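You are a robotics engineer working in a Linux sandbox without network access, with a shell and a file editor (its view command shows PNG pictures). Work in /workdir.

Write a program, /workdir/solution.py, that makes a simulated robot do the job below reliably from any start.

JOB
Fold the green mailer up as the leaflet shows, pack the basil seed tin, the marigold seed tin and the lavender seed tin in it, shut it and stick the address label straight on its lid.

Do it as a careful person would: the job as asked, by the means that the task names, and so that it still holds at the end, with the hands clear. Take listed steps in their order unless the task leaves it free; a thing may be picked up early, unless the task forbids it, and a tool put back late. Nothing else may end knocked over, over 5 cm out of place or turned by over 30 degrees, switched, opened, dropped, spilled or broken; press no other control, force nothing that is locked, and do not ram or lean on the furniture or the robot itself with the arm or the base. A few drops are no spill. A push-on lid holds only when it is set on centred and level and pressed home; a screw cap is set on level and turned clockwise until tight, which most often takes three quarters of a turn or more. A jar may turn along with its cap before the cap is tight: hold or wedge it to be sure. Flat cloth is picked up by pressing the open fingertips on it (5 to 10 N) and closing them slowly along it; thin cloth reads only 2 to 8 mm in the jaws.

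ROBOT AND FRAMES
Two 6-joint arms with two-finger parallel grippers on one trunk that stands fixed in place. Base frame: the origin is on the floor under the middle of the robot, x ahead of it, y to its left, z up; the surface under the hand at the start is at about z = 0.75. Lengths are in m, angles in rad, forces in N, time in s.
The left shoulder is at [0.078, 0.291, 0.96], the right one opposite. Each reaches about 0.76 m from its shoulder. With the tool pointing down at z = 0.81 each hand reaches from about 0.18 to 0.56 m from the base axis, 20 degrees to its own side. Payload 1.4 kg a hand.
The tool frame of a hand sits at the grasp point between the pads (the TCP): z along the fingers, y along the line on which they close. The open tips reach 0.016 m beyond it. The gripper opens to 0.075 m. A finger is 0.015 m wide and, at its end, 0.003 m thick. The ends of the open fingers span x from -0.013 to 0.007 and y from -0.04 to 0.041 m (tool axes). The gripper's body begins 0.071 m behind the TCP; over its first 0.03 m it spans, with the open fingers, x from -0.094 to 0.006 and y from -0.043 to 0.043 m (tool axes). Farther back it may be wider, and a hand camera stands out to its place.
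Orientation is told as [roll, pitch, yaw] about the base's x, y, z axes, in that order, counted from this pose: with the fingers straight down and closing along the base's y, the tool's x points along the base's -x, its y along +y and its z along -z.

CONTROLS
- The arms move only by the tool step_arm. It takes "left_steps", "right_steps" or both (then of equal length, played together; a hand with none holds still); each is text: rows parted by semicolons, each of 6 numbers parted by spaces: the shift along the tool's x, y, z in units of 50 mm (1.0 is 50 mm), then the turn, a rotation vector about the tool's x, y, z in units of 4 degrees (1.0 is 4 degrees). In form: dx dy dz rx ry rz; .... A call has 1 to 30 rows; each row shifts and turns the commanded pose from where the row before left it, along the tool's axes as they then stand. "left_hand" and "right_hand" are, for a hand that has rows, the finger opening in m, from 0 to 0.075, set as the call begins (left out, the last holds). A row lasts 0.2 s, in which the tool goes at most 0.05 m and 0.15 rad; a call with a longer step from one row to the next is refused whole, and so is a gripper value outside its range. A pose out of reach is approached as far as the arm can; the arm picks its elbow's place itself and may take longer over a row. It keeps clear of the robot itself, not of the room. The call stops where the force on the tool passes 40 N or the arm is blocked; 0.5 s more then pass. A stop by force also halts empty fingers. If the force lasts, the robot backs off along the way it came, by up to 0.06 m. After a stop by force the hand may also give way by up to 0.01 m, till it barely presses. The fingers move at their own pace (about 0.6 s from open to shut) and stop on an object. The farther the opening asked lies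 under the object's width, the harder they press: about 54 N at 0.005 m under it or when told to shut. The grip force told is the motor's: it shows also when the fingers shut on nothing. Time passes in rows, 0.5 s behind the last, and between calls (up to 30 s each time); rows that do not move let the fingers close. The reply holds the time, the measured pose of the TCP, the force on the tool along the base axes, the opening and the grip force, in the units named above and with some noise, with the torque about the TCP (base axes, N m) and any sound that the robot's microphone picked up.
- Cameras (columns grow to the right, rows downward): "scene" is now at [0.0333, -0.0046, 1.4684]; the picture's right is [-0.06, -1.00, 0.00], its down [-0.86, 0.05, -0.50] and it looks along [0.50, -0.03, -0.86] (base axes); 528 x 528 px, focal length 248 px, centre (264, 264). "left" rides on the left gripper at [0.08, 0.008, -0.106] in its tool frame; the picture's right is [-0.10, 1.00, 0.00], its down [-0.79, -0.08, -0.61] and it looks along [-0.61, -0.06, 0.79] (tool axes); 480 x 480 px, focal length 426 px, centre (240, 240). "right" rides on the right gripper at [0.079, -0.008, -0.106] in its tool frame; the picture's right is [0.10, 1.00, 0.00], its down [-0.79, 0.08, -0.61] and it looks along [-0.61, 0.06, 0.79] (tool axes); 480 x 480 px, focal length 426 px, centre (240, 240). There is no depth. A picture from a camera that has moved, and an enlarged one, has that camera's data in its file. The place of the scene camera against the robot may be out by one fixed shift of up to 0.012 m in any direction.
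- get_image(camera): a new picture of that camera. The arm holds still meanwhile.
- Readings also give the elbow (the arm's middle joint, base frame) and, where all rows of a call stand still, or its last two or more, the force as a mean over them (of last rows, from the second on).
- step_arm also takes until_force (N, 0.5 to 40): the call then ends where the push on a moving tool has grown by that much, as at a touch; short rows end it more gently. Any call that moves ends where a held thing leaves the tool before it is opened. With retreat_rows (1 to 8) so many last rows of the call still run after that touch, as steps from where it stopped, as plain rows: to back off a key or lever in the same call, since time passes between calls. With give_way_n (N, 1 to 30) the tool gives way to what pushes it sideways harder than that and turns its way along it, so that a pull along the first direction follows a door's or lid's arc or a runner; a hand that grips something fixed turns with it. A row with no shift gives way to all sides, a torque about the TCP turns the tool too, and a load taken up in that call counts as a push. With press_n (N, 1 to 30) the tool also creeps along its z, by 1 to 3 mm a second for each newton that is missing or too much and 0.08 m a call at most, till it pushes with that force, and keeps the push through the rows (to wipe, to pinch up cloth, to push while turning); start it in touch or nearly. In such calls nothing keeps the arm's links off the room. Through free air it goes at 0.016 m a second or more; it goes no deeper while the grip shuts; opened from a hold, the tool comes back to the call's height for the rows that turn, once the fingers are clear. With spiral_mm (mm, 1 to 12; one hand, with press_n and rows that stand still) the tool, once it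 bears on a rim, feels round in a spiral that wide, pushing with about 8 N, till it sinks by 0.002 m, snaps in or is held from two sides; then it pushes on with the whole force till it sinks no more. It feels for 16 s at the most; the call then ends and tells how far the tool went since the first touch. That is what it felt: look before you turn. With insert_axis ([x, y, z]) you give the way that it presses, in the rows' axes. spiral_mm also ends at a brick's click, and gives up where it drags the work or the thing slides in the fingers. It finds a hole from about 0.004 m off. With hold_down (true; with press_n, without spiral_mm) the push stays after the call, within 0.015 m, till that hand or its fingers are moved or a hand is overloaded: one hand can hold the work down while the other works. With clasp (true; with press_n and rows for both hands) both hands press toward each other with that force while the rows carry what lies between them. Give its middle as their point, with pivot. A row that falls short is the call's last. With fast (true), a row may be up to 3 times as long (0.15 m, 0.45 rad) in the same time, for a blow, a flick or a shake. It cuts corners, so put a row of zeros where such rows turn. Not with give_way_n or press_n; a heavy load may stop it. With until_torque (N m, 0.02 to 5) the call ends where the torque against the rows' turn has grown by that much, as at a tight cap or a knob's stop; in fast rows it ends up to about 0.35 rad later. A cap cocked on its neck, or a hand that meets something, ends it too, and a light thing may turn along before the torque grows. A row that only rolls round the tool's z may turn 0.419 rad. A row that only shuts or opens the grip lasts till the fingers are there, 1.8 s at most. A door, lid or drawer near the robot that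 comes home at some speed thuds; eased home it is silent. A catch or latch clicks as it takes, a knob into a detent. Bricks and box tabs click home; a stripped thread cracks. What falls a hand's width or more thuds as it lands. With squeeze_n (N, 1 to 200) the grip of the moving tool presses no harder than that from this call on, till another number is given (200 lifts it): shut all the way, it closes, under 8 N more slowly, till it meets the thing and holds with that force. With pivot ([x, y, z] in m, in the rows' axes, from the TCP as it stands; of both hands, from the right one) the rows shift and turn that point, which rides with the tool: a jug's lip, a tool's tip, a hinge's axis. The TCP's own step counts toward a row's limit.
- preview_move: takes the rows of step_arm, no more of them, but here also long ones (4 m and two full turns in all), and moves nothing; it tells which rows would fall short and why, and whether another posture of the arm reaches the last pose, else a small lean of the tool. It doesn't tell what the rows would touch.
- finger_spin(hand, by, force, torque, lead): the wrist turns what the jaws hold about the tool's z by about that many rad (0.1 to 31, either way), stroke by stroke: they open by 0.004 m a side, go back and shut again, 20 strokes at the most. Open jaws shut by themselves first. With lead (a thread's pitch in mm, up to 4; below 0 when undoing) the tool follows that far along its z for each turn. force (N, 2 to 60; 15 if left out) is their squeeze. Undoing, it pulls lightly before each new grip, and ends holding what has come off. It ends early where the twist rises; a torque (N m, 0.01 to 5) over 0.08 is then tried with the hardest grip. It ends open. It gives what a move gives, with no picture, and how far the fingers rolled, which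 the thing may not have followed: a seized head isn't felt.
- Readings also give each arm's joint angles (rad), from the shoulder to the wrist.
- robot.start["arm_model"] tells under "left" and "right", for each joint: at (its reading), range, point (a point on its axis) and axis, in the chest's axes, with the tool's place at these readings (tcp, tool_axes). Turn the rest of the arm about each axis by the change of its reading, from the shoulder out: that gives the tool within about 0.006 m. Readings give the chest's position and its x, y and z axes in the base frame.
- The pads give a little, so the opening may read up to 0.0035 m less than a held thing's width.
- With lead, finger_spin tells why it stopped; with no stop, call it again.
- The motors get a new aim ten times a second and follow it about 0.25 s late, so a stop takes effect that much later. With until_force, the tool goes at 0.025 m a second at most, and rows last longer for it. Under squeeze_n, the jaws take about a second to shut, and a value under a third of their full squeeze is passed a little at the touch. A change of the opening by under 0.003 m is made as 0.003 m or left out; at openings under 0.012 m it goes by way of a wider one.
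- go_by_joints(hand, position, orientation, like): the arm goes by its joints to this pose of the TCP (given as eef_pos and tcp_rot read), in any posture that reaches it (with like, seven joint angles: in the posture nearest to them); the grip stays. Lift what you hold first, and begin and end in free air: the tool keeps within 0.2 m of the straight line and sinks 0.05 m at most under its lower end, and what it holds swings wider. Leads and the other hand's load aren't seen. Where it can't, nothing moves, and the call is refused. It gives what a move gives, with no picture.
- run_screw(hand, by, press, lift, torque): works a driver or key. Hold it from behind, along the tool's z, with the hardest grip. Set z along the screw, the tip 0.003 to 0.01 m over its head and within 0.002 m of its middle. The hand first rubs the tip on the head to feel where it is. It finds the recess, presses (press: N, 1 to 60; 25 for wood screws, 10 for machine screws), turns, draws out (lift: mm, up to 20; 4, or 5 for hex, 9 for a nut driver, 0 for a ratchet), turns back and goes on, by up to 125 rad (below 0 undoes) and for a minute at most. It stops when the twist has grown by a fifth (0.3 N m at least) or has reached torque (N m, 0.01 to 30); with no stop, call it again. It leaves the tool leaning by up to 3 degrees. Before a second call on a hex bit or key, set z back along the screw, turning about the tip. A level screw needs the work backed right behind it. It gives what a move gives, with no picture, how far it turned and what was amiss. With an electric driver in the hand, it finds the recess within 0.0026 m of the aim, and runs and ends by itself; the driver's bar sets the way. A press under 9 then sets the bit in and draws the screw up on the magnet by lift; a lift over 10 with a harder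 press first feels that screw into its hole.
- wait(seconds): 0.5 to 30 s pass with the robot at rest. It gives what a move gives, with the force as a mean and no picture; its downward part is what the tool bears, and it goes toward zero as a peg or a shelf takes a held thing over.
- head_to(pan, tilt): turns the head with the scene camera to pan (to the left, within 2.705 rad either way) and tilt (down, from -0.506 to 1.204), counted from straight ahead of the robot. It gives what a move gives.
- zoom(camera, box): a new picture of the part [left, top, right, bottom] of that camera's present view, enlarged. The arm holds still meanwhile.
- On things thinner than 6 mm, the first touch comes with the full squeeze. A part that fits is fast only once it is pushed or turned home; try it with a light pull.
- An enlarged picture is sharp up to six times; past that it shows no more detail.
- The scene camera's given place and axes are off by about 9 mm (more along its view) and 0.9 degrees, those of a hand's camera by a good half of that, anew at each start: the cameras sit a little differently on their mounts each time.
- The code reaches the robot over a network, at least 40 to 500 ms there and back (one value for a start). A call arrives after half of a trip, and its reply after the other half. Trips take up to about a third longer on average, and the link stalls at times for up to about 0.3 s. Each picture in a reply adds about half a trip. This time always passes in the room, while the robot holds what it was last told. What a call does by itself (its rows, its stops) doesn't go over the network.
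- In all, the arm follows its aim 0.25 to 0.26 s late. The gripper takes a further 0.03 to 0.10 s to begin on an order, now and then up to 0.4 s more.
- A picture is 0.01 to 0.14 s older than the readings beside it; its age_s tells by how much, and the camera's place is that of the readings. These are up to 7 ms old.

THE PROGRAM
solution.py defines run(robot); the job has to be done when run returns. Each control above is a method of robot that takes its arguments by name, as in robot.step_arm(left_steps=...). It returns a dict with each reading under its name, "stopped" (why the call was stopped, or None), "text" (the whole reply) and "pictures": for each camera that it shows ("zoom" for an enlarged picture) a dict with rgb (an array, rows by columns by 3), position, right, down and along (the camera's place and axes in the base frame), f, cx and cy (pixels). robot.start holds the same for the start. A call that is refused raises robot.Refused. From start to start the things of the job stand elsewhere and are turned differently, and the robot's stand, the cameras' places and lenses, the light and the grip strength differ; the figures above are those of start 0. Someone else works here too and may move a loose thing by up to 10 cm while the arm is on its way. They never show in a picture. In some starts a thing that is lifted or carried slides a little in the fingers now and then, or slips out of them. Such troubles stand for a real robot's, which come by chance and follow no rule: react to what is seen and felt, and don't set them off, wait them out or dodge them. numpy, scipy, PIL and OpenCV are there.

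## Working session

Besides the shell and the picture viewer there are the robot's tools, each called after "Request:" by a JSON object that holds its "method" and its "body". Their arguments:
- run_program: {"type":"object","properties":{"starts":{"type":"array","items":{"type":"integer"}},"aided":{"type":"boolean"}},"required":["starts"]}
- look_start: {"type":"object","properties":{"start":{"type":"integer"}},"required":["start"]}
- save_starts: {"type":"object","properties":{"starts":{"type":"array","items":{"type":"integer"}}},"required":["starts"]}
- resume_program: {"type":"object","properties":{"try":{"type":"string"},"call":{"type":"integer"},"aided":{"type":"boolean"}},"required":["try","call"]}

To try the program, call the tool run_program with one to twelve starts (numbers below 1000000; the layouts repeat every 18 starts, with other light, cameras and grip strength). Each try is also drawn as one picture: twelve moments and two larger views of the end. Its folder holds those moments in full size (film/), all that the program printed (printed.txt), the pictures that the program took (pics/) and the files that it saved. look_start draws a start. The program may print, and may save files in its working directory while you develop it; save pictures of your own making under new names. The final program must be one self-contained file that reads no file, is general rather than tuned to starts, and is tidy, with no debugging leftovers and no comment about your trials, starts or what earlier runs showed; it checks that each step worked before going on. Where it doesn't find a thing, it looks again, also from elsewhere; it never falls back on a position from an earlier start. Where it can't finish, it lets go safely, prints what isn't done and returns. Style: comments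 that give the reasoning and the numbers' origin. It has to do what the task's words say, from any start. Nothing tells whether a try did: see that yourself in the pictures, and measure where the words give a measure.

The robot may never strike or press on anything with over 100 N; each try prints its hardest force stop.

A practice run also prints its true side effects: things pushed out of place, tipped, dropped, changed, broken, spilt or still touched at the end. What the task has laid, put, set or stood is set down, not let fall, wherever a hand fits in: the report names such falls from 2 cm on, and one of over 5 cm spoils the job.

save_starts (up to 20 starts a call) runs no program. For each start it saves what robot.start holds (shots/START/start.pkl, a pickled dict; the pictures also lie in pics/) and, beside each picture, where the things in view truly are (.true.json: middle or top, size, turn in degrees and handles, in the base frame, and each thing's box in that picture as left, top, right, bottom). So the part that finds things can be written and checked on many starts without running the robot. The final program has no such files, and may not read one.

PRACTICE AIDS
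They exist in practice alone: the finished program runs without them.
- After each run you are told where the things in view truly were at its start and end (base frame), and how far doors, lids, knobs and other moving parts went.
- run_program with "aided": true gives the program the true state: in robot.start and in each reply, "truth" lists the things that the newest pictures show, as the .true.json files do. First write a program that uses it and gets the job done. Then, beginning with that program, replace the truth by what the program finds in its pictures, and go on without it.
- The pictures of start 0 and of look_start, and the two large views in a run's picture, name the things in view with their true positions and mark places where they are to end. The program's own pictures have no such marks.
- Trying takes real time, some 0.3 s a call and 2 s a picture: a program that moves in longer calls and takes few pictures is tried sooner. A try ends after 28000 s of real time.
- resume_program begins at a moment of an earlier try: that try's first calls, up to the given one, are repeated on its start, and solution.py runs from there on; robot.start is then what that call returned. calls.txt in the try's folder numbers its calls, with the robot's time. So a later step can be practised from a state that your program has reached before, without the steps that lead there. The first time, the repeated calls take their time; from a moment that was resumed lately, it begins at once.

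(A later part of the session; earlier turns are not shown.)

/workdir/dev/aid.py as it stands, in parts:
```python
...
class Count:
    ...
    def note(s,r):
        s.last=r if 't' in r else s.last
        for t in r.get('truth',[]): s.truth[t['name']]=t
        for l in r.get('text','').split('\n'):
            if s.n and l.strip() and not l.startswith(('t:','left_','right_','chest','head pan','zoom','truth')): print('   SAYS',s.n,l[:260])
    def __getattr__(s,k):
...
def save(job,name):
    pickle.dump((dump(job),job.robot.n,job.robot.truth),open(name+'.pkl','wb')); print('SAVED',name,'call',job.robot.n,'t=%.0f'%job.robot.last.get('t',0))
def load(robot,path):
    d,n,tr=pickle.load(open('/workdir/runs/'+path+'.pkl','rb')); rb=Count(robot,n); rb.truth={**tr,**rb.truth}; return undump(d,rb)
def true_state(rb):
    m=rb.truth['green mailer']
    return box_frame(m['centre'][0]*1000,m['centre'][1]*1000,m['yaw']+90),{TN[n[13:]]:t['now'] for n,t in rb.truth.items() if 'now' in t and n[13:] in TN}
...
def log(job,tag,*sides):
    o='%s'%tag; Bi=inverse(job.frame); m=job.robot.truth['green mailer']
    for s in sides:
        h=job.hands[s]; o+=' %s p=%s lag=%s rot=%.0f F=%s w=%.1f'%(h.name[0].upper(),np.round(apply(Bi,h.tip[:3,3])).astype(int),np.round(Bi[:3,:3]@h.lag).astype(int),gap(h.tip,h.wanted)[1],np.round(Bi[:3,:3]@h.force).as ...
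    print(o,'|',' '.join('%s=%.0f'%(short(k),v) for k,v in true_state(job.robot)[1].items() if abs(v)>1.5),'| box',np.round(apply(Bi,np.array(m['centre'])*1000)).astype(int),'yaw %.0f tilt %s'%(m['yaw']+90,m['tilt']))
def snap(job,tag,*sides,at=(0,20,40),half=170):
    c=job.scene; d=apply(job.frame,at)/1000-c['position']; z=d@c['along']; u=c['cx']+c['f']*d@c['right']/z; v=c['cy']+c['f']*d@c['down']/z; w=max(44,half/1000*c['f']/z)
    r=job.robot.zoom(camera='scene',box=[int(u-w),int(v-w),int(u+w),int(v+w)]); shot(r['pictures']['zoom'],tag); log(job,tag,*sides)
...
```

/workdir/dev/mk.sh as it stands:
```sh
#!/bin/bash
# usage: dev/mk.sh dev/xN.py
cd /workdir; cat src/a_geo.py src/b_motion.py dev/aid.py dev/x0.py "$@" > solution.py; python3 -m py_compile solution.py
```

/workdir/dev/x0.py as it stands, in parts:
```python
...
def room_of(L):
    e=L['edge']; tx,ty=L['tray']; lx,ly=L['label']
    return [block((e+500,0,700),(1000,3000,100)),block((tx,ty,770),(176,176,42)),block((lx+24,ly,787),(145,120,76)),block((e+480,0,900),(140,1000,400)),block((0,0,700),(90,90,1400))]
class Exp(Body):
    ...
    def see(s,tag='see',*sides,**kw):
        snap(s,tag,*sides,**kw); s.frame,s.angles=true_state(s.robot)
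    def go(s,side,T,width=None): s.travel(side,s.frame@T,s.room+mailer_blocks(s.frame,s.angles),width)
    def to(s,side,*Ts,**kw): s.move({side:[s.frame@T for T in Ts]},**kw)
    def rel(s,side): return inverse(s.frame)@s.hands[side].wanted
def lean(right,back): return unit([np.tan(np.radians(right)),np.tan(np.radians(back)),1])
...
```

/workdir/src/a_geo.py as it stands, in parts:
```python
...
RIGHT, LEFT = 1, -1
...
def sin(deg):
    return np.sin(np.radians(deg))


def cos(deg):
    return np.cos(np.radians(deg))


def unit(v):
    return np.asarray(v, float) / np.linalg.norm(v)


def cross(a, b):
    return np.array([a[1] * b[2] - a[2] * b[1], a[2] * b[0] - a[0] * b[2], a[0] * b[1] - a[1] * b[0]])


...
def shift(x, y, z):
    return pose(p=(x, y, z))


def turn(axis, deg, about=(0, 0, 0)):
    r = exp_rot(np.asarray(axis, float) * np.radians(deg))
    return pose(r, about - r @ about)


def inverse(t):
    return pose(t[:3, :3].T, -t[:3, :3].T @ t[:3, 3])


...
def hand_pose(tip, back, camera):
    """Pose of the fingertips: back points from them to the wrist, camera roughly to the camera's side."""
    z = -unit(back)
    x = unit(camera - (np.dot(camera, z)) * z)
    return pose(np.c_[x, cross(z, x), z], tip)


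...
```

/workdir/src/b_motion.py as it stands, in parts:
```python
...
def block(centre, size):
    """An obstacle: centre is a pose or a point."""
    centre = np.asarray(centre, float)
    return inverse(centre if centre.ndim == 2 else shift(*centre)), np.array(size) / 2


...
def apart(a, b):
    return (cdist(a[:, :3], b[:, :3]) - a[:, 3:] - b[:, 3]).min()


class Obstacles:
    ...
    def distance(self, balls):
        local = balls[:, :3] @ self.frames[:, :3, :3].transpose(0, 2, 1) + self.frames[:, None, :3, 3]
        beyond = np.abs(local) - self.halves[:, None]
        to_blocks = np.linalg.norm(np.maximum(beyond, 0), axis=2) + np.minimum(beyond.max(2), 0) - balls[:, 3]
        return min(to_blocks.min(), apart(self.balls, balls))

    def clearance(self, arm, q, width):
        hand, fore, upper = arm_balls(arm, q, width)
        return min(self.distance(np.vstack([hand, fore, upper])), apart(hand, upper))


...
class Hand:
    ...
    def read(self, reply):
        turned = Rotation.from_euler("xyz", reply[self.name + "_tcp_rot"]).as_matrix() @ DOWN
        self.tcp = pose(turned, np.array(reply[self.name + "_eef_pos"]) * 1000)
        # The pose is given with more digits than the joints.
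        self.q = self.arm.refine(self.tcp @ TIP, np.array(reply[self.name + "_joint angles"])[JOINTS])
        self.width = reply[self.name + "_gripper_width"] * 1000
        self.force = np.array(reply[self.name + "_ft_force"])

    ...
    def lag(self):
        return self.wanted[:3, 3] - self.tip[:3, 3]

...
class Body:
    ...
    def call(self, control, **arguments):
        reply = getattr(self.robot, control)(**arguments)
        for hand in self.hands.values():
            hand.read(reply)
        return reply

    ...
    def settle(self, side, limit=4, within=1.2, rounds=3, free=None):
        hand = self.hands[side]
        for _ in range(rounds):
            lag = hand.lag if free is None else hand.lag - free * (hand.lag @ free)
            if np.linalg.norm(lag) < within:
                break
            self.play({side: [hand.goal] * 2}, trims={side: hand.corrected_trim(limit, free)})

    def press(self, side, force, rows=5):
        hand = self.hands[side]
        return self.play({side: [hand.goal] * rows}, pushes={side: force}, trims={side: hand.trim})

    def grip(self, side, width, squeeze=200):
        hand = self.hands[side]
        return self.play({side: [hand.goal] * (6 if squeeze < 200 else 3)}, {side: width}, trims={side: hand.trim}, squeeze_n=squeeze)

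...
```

```bash
cd /workdir && python3 - <<'E'
s=open('dev/aid.py').read()
s=s.replace("'zoom','truth'))","'zoom','truth','left joints','right joints')) and 'of its own' not in l")
open('dev/aid.py','w').write(s)
s=open('dev/x0.py').read()
s=s.replace("block((0,0,700),(90,90,1400))]","block((-30,0,700),(90,90,1400)),block((50,0,825),(240,850,80))]")
open('dev/x0.py','w').write(s)
s=open('src/b_motion.py').read()
s=s.replace("""        return min(self.distance(np.vstack([hand, fore, upper])), apart(hand, upper))""","""        return min(self.distance(np.vstack([hand, fore])), apart(upper, np.vstack([hand, self.balls])))""")
open('src/b_motion.py','w').write(s)
E
cat > dev/x7.py <<'E'
def pry(j,s,name,edge,outw,cam,inside=22,L=49.5,sq=6,N=14,tilt=(2,6,12,20,28),side_lean=0):
    # edge: point on the flap's edge, outw: outward direction
    edge=np.array(edge,float); outw=np.array(outw,float); along=cross(outw,Z); cam=np.array(cam,float)
    w=min(74,L+inside+3); c=edge+outw*(3-w/2)
    T=lambda z: turn(along,-1.7,c+z*Z)@hand_pose(c+z*Z,Z*cos(side_lean)+cam*sin(side_lean),cam)
    j.go(s,T(30),w); j.to(s,T(4)); j.settle(s); j.to(s,T(1),keep=True); j.press(s,-N*Z); log(j,name+' down',s)
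    j.grip(s,w-18,sq); snap(j,name+' squeezed',s,at=edge,half=90)
    piv=c-outw*j.hands[s].width/2+2*Z
    for a in tilt:
        j.to(s,turn(along,a,piv)@T(1),step=5,keep=True); snap(j,name+' tilt %d'%a,s,at=edge,half=90)
    j.call('wait',seconds=3)
    j.grip(s,74); j.press(s,0*Z); j.to(s,shift(0,0,50)@j.rel(s)); j.see(name+' done',s)
def run(robot):
    j=Exp(robot); j.go(LEFT,inverse(j.frame)@hand_pose((300,250,920),Z,X)); j.see()
    save(j,'s0')
    pry(j,RIGHT,'front',(45,-103,0),-Y,X)
    pry(j,RIGHT,'side',(188.5,0,0),X,-Y)
E
dev/mk.sh dev/x7.py
```

```text
(no output)
```

Request:
{"method": "run_program", "body": {"starts": [3], "aided": true}}

```text
start 3: the program crashed; ended at 0 s after 0 calls; force stops 0; side effects: none; picture: runs/034_start3/film.png
truly, at the start (base frame, m): green mailer middle [0.461, -0.066, 0.751], turned -93.0 degrees; basil seed tin middle [0.474, 0.274, 0.782], turned -87.0 degrees; green mailer inside top [0.465, -0.066, 0.752], turned -93.0 degrees; marigold seed tin middle [0.478, 0.198, 0.782], turned -87.0 degrees; lavender seed tin middle [0.55, 0.278, 0.782], turned -87.0 degrees; address label middle [0.524, -0.42, 0.825], turned -90.0 degrees; label feeder middle [0.56, -0.42, 0.787], turned -90.0 degrees; green mailer right inner wall middle [0.453, -0.231, 0.751], turned to 0.0 degrees (shut 90.0, open 0.0); green mailer right front ear middle [0.379, -0.168, 0.751], turned to -0.0 degrees (shut 90.0, open 0.0); green mailer right wall top middle [0.454, -0.204, 0.751], turned to 0.0 degrees (shut 90.0, open 0.0); seed tin tray middle [0.514, 0.238, 0.765], turned -87.0 degrees; green mailer right outer wall middle [0.455, -0.177, 0.751], turned to -0.0 degrees (shut 90.0, open 0.0);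 tomato seed tin middle [0.554, 0.202, 0.782], turned -87.0 degrees; green mailer right back ear middle [0.532, -0.176, 0.751], turned to 0.0 degrees (shut 90.0, open 0.0)
truly, at the end (base frame, m): green mailer middle [0.461, -0.066, 0.751], turned -93.0 degrees; basil seed tin middle [0.474, 0.274, 0.782], turned -87.0 degrees; green mailer inside top [0.465, -0.066, 0.752], turned -93.0 degrees; marigold seed tin middle [0.478, 0.198, 0.782], turned -87.0 degrees; lavender seed tin middle [0.55, 0.278, 0.782], turned -87.0 degrees; address label middle [0.524, -0.42, 0.825], turned -90.0 degrees; label feeder middle [0.56, -0.42, 0.787], turned -90.0 degrees; green mailer right inner wall middle [0.453, -0.231, 0.751], turned to 0.0 degrees (shut 90.0, open 0.0); green mailer right front ear middle [0.379, -0.168, 0.751], turned to -0.0 degrees (shut 90.0, open 0.0); green mailer right wall top middle [0.454, -0.204, 0.751], turned to 0.0 degrees (shut 90.0, open 0.0); seed tin tray middle [0.514, 0.238, 0.765], turned -87.0 degrees; green mailer right outer wall middle [0.455, -0.177, 0.751], turned to -0.0 degrees (shut 90.0, open 0.0); tomato seed tin middle [0.554, 0.202, 0.782], turned -87.0 degrees; green mailer right back ear middle [0.532, -0.176, 0.751], turned to 0.0 degrees (shut 90.0, open 0.0)
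truly, parts that move: green mailer right inner wall turns from 90 (shut) to 0 (open) degrees: 0 at the start, 0 to 0 on the way, 0 at the end; green mailer right front ear turns from 90 (shut) to 0 (open) degrees: -0 at the start, -0 to -0 on the way, -0 at the end; green mailer right wall top turns from 90 (shut) to 0 (open) degrees: 0 at the start, 0 to 0 on the way, 0 at the end; green mailer right outer wall turns from 90 (shut) to 0 (open) degrees: -0 at the start, -0 to -0 on the way, -0 at the end; green mailer right back ear turns from 90 (shut) to 0 (open) degrees: 0 at the start, 0 to 0 on the way, 0 at the end
Traceback (most recent call last):
  File "solution.py", line 651, in run
    j=Exp(robot); j.go(LEFT,inverse(j.frame)@hand_pose((300,250,920),Z,X)); j.see()
                  ~~~~^^^^^^^^^^^^^^^^^^^^^^^^^^^^^^^^^^^^^^^^^^^^^^^^^^^^
  File "solution.py", line 598, in go
    def go(s,side,T,width=None): s.travel(side,s.frame@T,s.room+mailer_blocks(s.frame,s.angles),width)
                                 ~~~~~~~~^^^^^^^^^^^^^^^^^^^^^^^^^^^^^^^^^^^^^^^^^^^^^^^^^^^^^^^^^^^^^
  File "solution.py", line 511, in travel
    goal = hand.arm.solve(goal) if np.ndim(goal) == 2 else np.array(goal, float)
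           ~~~~~~~~~~~~~~^^^^^^
  File "solution.py", line 260, in solve
    raise Trouble(f"the {self.name} hand can't reach {np.round(tip[:3, 3])}")
<run_path>.Trouble: the left hand can't reach [300. 250. 920.]
```

```bash
cd /workdir && sed -i 's/hand_pose((300,250,920),Z,X)/hand_pose((300,250,920),Z,-X)/' dev/x7.py && dev/mk.sh dev/x7.py
```

```text
(no output)
```

Request:
{"method": "run_program", "body": {"starts": [3], "aided": true}}

```text
start 3: the program crashed; ended at 37 s after 24 calls; force stops 0; side effects: none; picture: runs/035_start3/film.png
truly, at the start (base frame, m): green mailer middle [0.461, -0.066, 0.751], turned -93.0 degrees; basil seed tin middle [0.474, 0.274, 0.782], turned -87.0 degrees; green mailer inside top [0.465, -0.066, 0.752], turned -93.0 degrees; marigold seed tin middle [0.478, 0.198, 0.782], turned -87.0 degrees; lavender seed tin middle [0.55, 0.278, 0.782], turned -87.0 degrees; address label middle [0.524, -0.42, 0.825], turned -90.0 degrees; label feeder middle [0.56, -0.42, 0.787], turned -90.0 degrees; green mailer right inner wall middle [0.453, -0.231, 0.751], turned to 0.0 degrees (shut 90.0, open 0.0); green mailer right front ear middle [0.379, -0.168, 0.751], turned to -0.0 degrees (shut 90.0, open 0.0); green mailer right wall top middle [0.454, -0.204, 0.751], turned to 0.0 degrees (shut 90.0, open 0.0); seed tin tray middle [0.514, 0.238, 0.765], turned -87.0 degrees; green mailer right outer wall middle [0.455, -0.177, 0.751], turned to -0.0 degrees (shut 90.0, open 0.0); tomato seed tin middle [0.554, 0.202, 0.782], turned -87.0 degrees; green mailer right back ear middle [0.532, -0.176, 0.751], turned to 0.0 degrees (shut 90.0, open 0.0)
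truly, at the end (base frame, m): green mailer middle [0.461, -0.065, 0.751], turned -93.0 degrees; marigold seed tin middle [0.478, 0.198, 0.782], turned -87.0 degrees; address label middle [0.524, -0.42, 0.825], turned -90.0 degrees; green mailer front wall middle [0.383, -0.061, 0.751], turned to 0.1 degrees (shut 90.0, open 0.0); green mailer right front ear middle [0.379, -0.168, 0.751], turned to 0.0 degrees (shut 90.0, open 0.0); green mailer right outer wall middle [0.455, -0.176, 0.751], turned to 0.0 degrees (shut 90.0, open 0.0); green mailer right wall top middle [0.454, -0.203, 0.751], turned to -0.0 degrees (shut 90.0, open 0.0); green mailer right inner wall middle [0.453, -0.23, 0.751], turned to -0.0 degrees (shut 90.0, open 0.0); green mailer back wall middle [0.54, -0.069, 0.751], turned to -0.0 degrees (shut 90.0, open 0.0); green mailer right back ear middle [0.532, -0.175, 0.751], turned to 0.0 degrees (shut 90.0, open 0.0); green mailer left front ear middle [0.39, 0.045, 0.751], turned to 0.0 degrees (shut 90.0, open 0.0); green mailer left outer wall middle [0.467, 0.046, 0.751], turned to 0.1 degrees (shut 90.0, open 0.0); green mailer left wall top middle [0.468, 0.073, 0.751], turned to 0.0 degrees (shut 90.0, open 0.0); green mailer left back ear middle [0.543, 0.037, 0.751], turned to 0.0 degrees (shut 90.0, open 0.0); green mailer left inner wall middle [0.469, 0.1, 0.751], turned to 0.0 degrees (shut 90.0, open 0.0); green mailer lid middle [0.617, -0.073, 0.751], turned to 0.0 degrees (shut 90.0, open 0.0)
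truly, parts that move: green mailer right inner wall turns from 90 (shut) to 0 (open) degrees: 0 at the start, 0 to 0 on the way, -0 at the end; green mailer right front ear turns from 90 (shut) to 0 (open) degrees: -0 at the start, -0 to -0 on the way, 0 at the end; green mailer right wall top turns from 90 (shut) to 0 (open) degrees: 0 at the start, 0 to 0 on the way, -0 at the end; green mailer right outer wall turns from 90 (shut) to 0 (open) degrees: -0 at the start, -0 to -0 on the way, 0 at the end; green mailer right back ear turns from 90 (shut) to 0 (open) degrees: 0 at the start, 0 to 0 on the way, 0 at the end; green mailer left front ear turns from 90 (shut) to 0 (open) degrees: -0 at the start, -0 to -0 on the way, 0 at the end; green mailer left inner wall turns from 90 (shut) to 0 (open) degrees: 0 at the start, 0 to 0 on the way, 0 at the end; green mailer left wall top turns from 90 (shut) to 0 (open) degrees: 0 at the start, 0 to 0 on the way, 0 at the end
see |  | box [0 0 1] yaw -3 tilt 0
SAVED s0 call 2 t=2
front down R p=[ 44 -71   0] lag=[1 2 1] rot=0 F=[-1  2 18] w=74.9 |  | box [0 0 1] yaw -3 tilt 0
front squeezed R p=[ 44 -72   0] lag=[1 3 1] rot=1 F=[ 1 -2 18] w=69.8 |  | box [ 0 -1  1] yaw -3 tilt 0
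front tilt 2 R p=[ 46 -71   1] lag=[-1  2  2] rot=1 F=[ 0 -3 16] w=69.8 | front=2 | box [0 0 1] yaw -3 tilt 0
front tilt 6 R p=[ 46 -70   3] lag=[-1  1  2] rot=2 F=[ 0 -4 16] w=69.8 | front=7 | box [0 0 1] yaw -3 tilt 0
front tilt 12 R p=[ 45 -65   5] lag=[ 0 -4  3] rot=1 F=[ 0 -1 15] w=55.1 |  | box [-1  0  1] yaw -3 tilt 0
front tilt 20 R p=[ 45 -63   8] lag=[ 0 -4  5] rot=2 F=[ 1 -3 14] w=54.7 |  | box [-1  0  1] yaw -3 tilt 0
front tilt 28 R p=[ 45 -61  11] lag=[ 0 -4  6] rot=1 F=[ 1 -3 14] w=54.7 |  | box [-1  0  1] yaw -3 tilt 0
Traceback (most recent call last):
  File "solution.py", line 653, in run
    pry(j,RIGHT,'front',(45,-103,0),-Y,X)
    ~~~^^^^^^^^^^^^^^^^^^^^^^^^^^^^^^^^^^
  File "solution.py", line 649, in pry
    j.grip(s,74); j.press(s,0*Z); j.to(s,shift(0,0,50)@j.rel(s)); j.see(name+' done',s)
                                  ~~~~^^^^^^^^^^^^^^^^^^^^^^^^^^
  File "solution.py", line 599, in to
    def to(s,side,*Ts,**kw): s.move({side:[s.frame@T for T in Ts]},**kw)
                             ~~~~~~^^^^^^^^^^^^^^^^^^^^^^^^^^^^^^^^^^^^^
  File "solution.py", line 478, in move
    goals = {side: run + run[-1:] for side, run in self.joint_goals(paths, step).items()}
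                                                   ~~~~~~~~~~~~~~~~^^^^^^^^^^^^^
  File "solution.py", line 473, in joint_goals
    goals[side] += [self.hands[side].arm.solve(blend(*leg, (i + 1) / n)) for i in range(n)]
                    ~~~~~~~~~~~~~~~~~~~~~~~~~~^^^^^^^^^^^^^^^^^^^^^^^^^^
  File "solution.py", line 260, in solve
    raise Trouble(f"the {self.name} hand can't reach {np.round(tip[:3, 3])}")
<run_path>.Trouble: the right hand can't reach [ 393. -108.  798.]
```

```bash
cd /workdir && cat > dev/x7.py <<'E'
def scoop(j,s,name,edge,outw,cam,tilt,push,L=49.5,w=30,deep=1.,side_lean=0):
    edge=np.array(edge,float); outw=np.array(outw,float); cam=np.array(cam,float); h=j.hands[s]
    R=hand_pose((0,0,0),unit(Z*cos(tilt)+outw*sin(tilt)+cam*np.tan(np.radians(side_lean))),cam); n=R[:3,1]*np.sign(R[:3,1]@outw)
    T=lambda o,z: shift(*(edge+outw*o+z*Z-n*w/2))@R
    j.go(s,T(7,25),w); j.to(s,T(7,6)); j.settle(s); j.to(s,T(7,-3),keep=True,step=4)
    z0=-3-h.lag[2]; log(j,name+' touch z0=%.1f'%z0,s)
    j.to(s,T(7,z0-deep),keep=True); j.to(s,T(0,z0-deep),keep=True,step=3); j.press(s,j.frame[:3,:3]@(-outw*push)); snap(j,name+' push',s,at=edge,half=60)
    for a in(4,10,20,30):
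        j.to(s,T(L*(cos(a)-1),z0+L*sin(a)),keep=True,step=4); snap(j,name+' %d'%a,s,at=edge,half=60)
        if a==10 and max(abs(v) for v in true_state(j.robot)[1].values())<2.5: break
    j.press(s,0*Z); j.to(s,T(15,30),T(15,50)); j.see(name+' done',s)
    return max(abs(v) for v in j.angles.values())>4
def run(robot):
    j=load(robot,'035_start3/s0')
    H=lambda z: hand_pose((-35,10,z),lean(-38,0),-X)
    j.go(LEFT,H(30),60); j.to(LEFT,H(5)); j.press(LEFT,-16*Z); j.see('hold',LEFT); save(j,'s1')
    for tilt,push,deep in((30,4,1),(42,4,1),(42,5,2),(20,5,1)):
        if scoop(j,RIGHT,'t%d p%d'%(tilt,push),(55,-103,0),-Y,X,tilt,push,deep=deep): break
E
dev/mk.sh dev/x7.py
```

```text
(no output)
```

Request:
{"method": "resume_program", "body": {"try": "runs/035_start3", "call": 2, "aided": true}}

```text
start 3: the program ran to its end; ended at 91 s after 73 calls; force stops 0; side effects: sp mailer is still touched; picture: runs/036_start3/film.png
truly, at the start (base frame, m): green mailer middle [0.461, -0.066, 0.751], turned -93.0 degrees; basil seed tin middle [0.474, 0.274, 0.782], turned -87.0 degrees; green mailer inside top [0.465, -0.066, 0.752], turned -93.0 degrees; marigold seed tin middle [0.478, 0.198, 0.782], turned -87.0 degrees; lavender seed tin middle [0.55, 0.278, 0.782], turned -87.0 degrees; address label middle [0.524, -0.42, 0.825], turned -90.0 degrees; label feeder middle [0.56, -0.42, 0.787], turned -90.0 degrees; green mailer right inner wall middle [0.453, -0.231, 0.751], turned to 0.0 degrees (shut 90.0, open 0.0); green mailer right front ear middle [0.379, -0.168, 0.751], turned to -0.0 degrees (shut 90.0, open 0.0); green mailer right wall top middle [0.454, -0.204, 0.751], turned to 0.0 degrees (shut 90.0, open 0.0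); seed tin tray middle [0.514, 0.238, 0.765], turned -87.0 degrees; green mailer right outer wall middle [0.455, -0.177, 0.751], turned to -0.0 degrees (shut 90.0, open 0.0); tomato seed tin middle [0.554, 0.202, 0.782], turned -87.0 degrees; green mailer right back ear middle [0.532, -0.176, 0.751], turned to 0.0 degrees (shut 90.0, open 0.0)
truly, at the end (base frame, m): green mailer middle [0.463, -0.067, 0.751], turned -92.0 degrees; green mailer inside top [0.467, -0.067, 0.752], turned -92.0 degrees; marigold seed tin middle [0.478, 0.198, 0.782], turned -87.0 degrees; address label middle [0.524, -0.42, 0.825], turned -90.0 degrees; green mailer left outer wall middle [0.467, 0.044, 0.751], turned to 0.0 degrees (shut 90.0, open 0.0); green mailer back wall middle [0.542, -0.07, 0.751], turned to 0.0 degrees (shut 90.0, open 0.0); green mailer right front ear middle [0.382, -0.17, 0.751], turned to 0.0 degrees (shut 90.0, open 0.0); green mailer front wall middle [0.385, -0.064, 0.751], turned to -0.0 degrees (shut 90.0, open 0.0); green mailer left back ear middle [0.544, 0.037, 0.751], turned to 0.0 degrees (shut 90.0, open 0.0); green mailer left wall top middle [0.468, 0.072, 0.751], turned to -0.0 degrees (shut 90.0, open 0.0); green mailer left front ear middle [0.39, 0.043, 0.751], turned to 0.0 degrees (shut 90.0, open 0.0); green mailer left inner wall middle [0.469, 0.098, 0.751], turned to -0.0 degrees (shut 90.0, open 0.0); green mailer right outer wall middle [0.459, -0.178, 0.751], turned to 0.0 degrees (shut 90.0, open 0.0); green mailer lid middle [0.619, -0.072, 0.751], turned to -0.0 degrees (shut 90.0, open 0.0); green mailer left lid wing middle [0.624, 0.023, 0.751], turned to 0.0 degrees (shut 90.0, open 0.0); green mailer right back ear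 middle [0.536, -0.176, 0.751], turned to 0.0 degrees (shut 90.0, open 0.0)
truly, parts that move: green mailer right inner wall turns from 90 (shut) to 0 (open) degrees: 0 at the start, 0 to 0 on the way, 0 at the end; green mailer right front ear turns from 90 (shut) to 0 (open) degrees: -0 at the start, -0 to -0 on the way, 0 at the end; green mailer right wall top turns from 90 (shut) to 0 (open) degrees: 0 at the start, 0 to 0 on the way, -0 at the end; green mailer right outer wall turns from 90 (shut) to 0 (open) degrees: -0 at the start, -0 to -0 on the way, 0 at the end; green mailer right back ear turns from 90 (shut) to 0 (open) degrees: 0 at the start, 0 to 0 on the way, 0 at the end; green mailer left front ear turns from 90 (shut) to 0 (open) degrees: -0 at the start, -0 to -0 on the way, 0 at the end; green mailer left inner wall turns from 90 (shut) to 0 (open) degrees: 0 at the start, 0 to 0 on the way, -0 at the end; green mailer left wall top turns from 90 (shut) to 0 (open) degrees: 0 at the start, 0 to 0 on the way, -0 at the end
hold L p=[-36   3   1] lag=[1 7 4] rot=1 F=[ 0 -1 21] w=59.8 |  | box [0 0 1] yaw -3 tilt 0
SAVED s1 call 6 t=10
t30 p4 touch z0=1.9 R p=[ 54 -98   9] lag=[ 1  1 -5] rot=1 F=[ 0 -2  6] w=29.5 |  | box [0 0 1] yaw -3 tilt 0
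t30 p4 push R p=[ 56 -91  11] lag=[-1  1 -3] rot=1 F=[ 0 -4 -2] w=29.9 |  | box [0 0 1] yaw -3 tilt 0
t30 p4 4 R p=[ 48 -72  26] lag=[  7 -18 -13] rot=4 F=[ 0  0 -1] w=29.5 |  | box [0 0 1] yaw -3 tilt 0
t30 p4 10 R p=[ 47 -70  31] lag=[  8 -20 -13] rot=5 F=[ 0  0 -2] w=29.5 |  | box [0 0 1] yaw -3 tilt 0
t30 p4 done R p=[  57 -106   57] lag=[-2  1  1] rot=0 F=[ 1  0 -1] w=29.5 |  | box [0 0 1] yaw -3 tilt 0
t42 p4 touch z0=2.1 R p=[  58 -100   12] lag=[-3  1 -5] rot=1 F=[ 0 -4  6] w=29.5 |  | box [0 0 1] yaw -3 tilt 0
t42 p4 push R p=[ 55 -93  14] lag=[ 0  1 -3] rot=1 F=[-1 -5 -2] w=29.9 |  | box [0 1 1] yaw -3 tilt 0
t42 p4 4 R p=[ 56 -93  16] lag=[-1  1 -1] rot=1 F=[ 0 -4 -1] w=29.9 | front=2 | box [0 1 1] yaw -3 tilt 0
t42 p4 10 R p=[ 56 -92  21] lag=[-1  1  0] rot=0 F=[-2 -5 -2] w=29.9 | front=7 | box [0 1 1] yaw -3 tilt 0
t42 p4 20 R p=[ 48 -77  40] lag=[  7 -12 -11] rot=4 F=[ 0 -1 -1] w=29.5 |  | box [0 1 1] yaw -3 tilt 0
t42 p4 30 R p=[ 48 -73  48] lag=[  7 -13 -11] rot=4 F=[ 0  0 -1] w=29.5 |  | box [0 1 1] yaw -3 tilt 0
t42 p4 done R p=[  56 -108   58] lag=[0 1 2] rot=0 F=[ 0  0 -1] w=29.5 |  | box [0 1 1] yaw -3 tilt 0
t42 p5 touch z0=1.7 R p=[  58 -100   12] lag=[-3  2 -5] rot=1 F=[ 0 -6  8] w=29.5 |  | box [0 0 1] yaw -3 tilt 0
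t42 p5 push R p=[ 58 -93  14] lag=[-3  1 -4] rot=1 F=[-1 -8  1] w=29.9 |  | box [0 0 1] yaw -2 tilt 0
t42 p5 4 R p=[ 51 -76  29] lag=[  4 -16 -14] rot=4 F=[ 0  0 -1] w=29.5 |  | box [1 1 1] yaw -2 tilt 0
t42 p5 10 R p=[ 49 -74  34] lag=[  6 -18 -13] rot=4 F=[-1 -1 -2] w=29.5 |  | box [1 1 1] yaw -2 tilt 0
t42 p5 done R p=[  55 -108   60] lag=[0 1 0] rot=0 F=[ 1  0 -2] w=29.5 |  | box [1 1 1] yaw -2 tilt 0
t20 p5 touch z0=1.5 R p=[ 55 -96   7] lag=[ 0  0 -5] rot=0 F=[ 0 -2  7] w=29.5 |  | box [0 0 1] yaw -2 tilt 0
t20 p5 push R p=[ 56 -89   9] lag=[-1  0 -3] rot=0 F=[ 0 -6 -1] w=30.2 |  | box [0 0 1] yaw -2 tilt 0
t20 p5 4 R p=[ 45 -59  28] lag=[ 10 -30 -18] rot=6 F=[-1  1  0] w=29.5 |  | box [0 0 1] yaw -2 tilt 0
t20 p5 10 R p=[ 45 -56  32] lag=[ 10 -32 -16] rot=7 F=[-1  0 -1] w=29.5 |  | box [0 0 1] yaw -2 tilt 0
t20 p5 done R p=[  56 -105   53] lag=[0 1 2] rot=0 F=[0 1 0] w=29.5 |  | box [0 0 1] yaw -2 tilt 0
```

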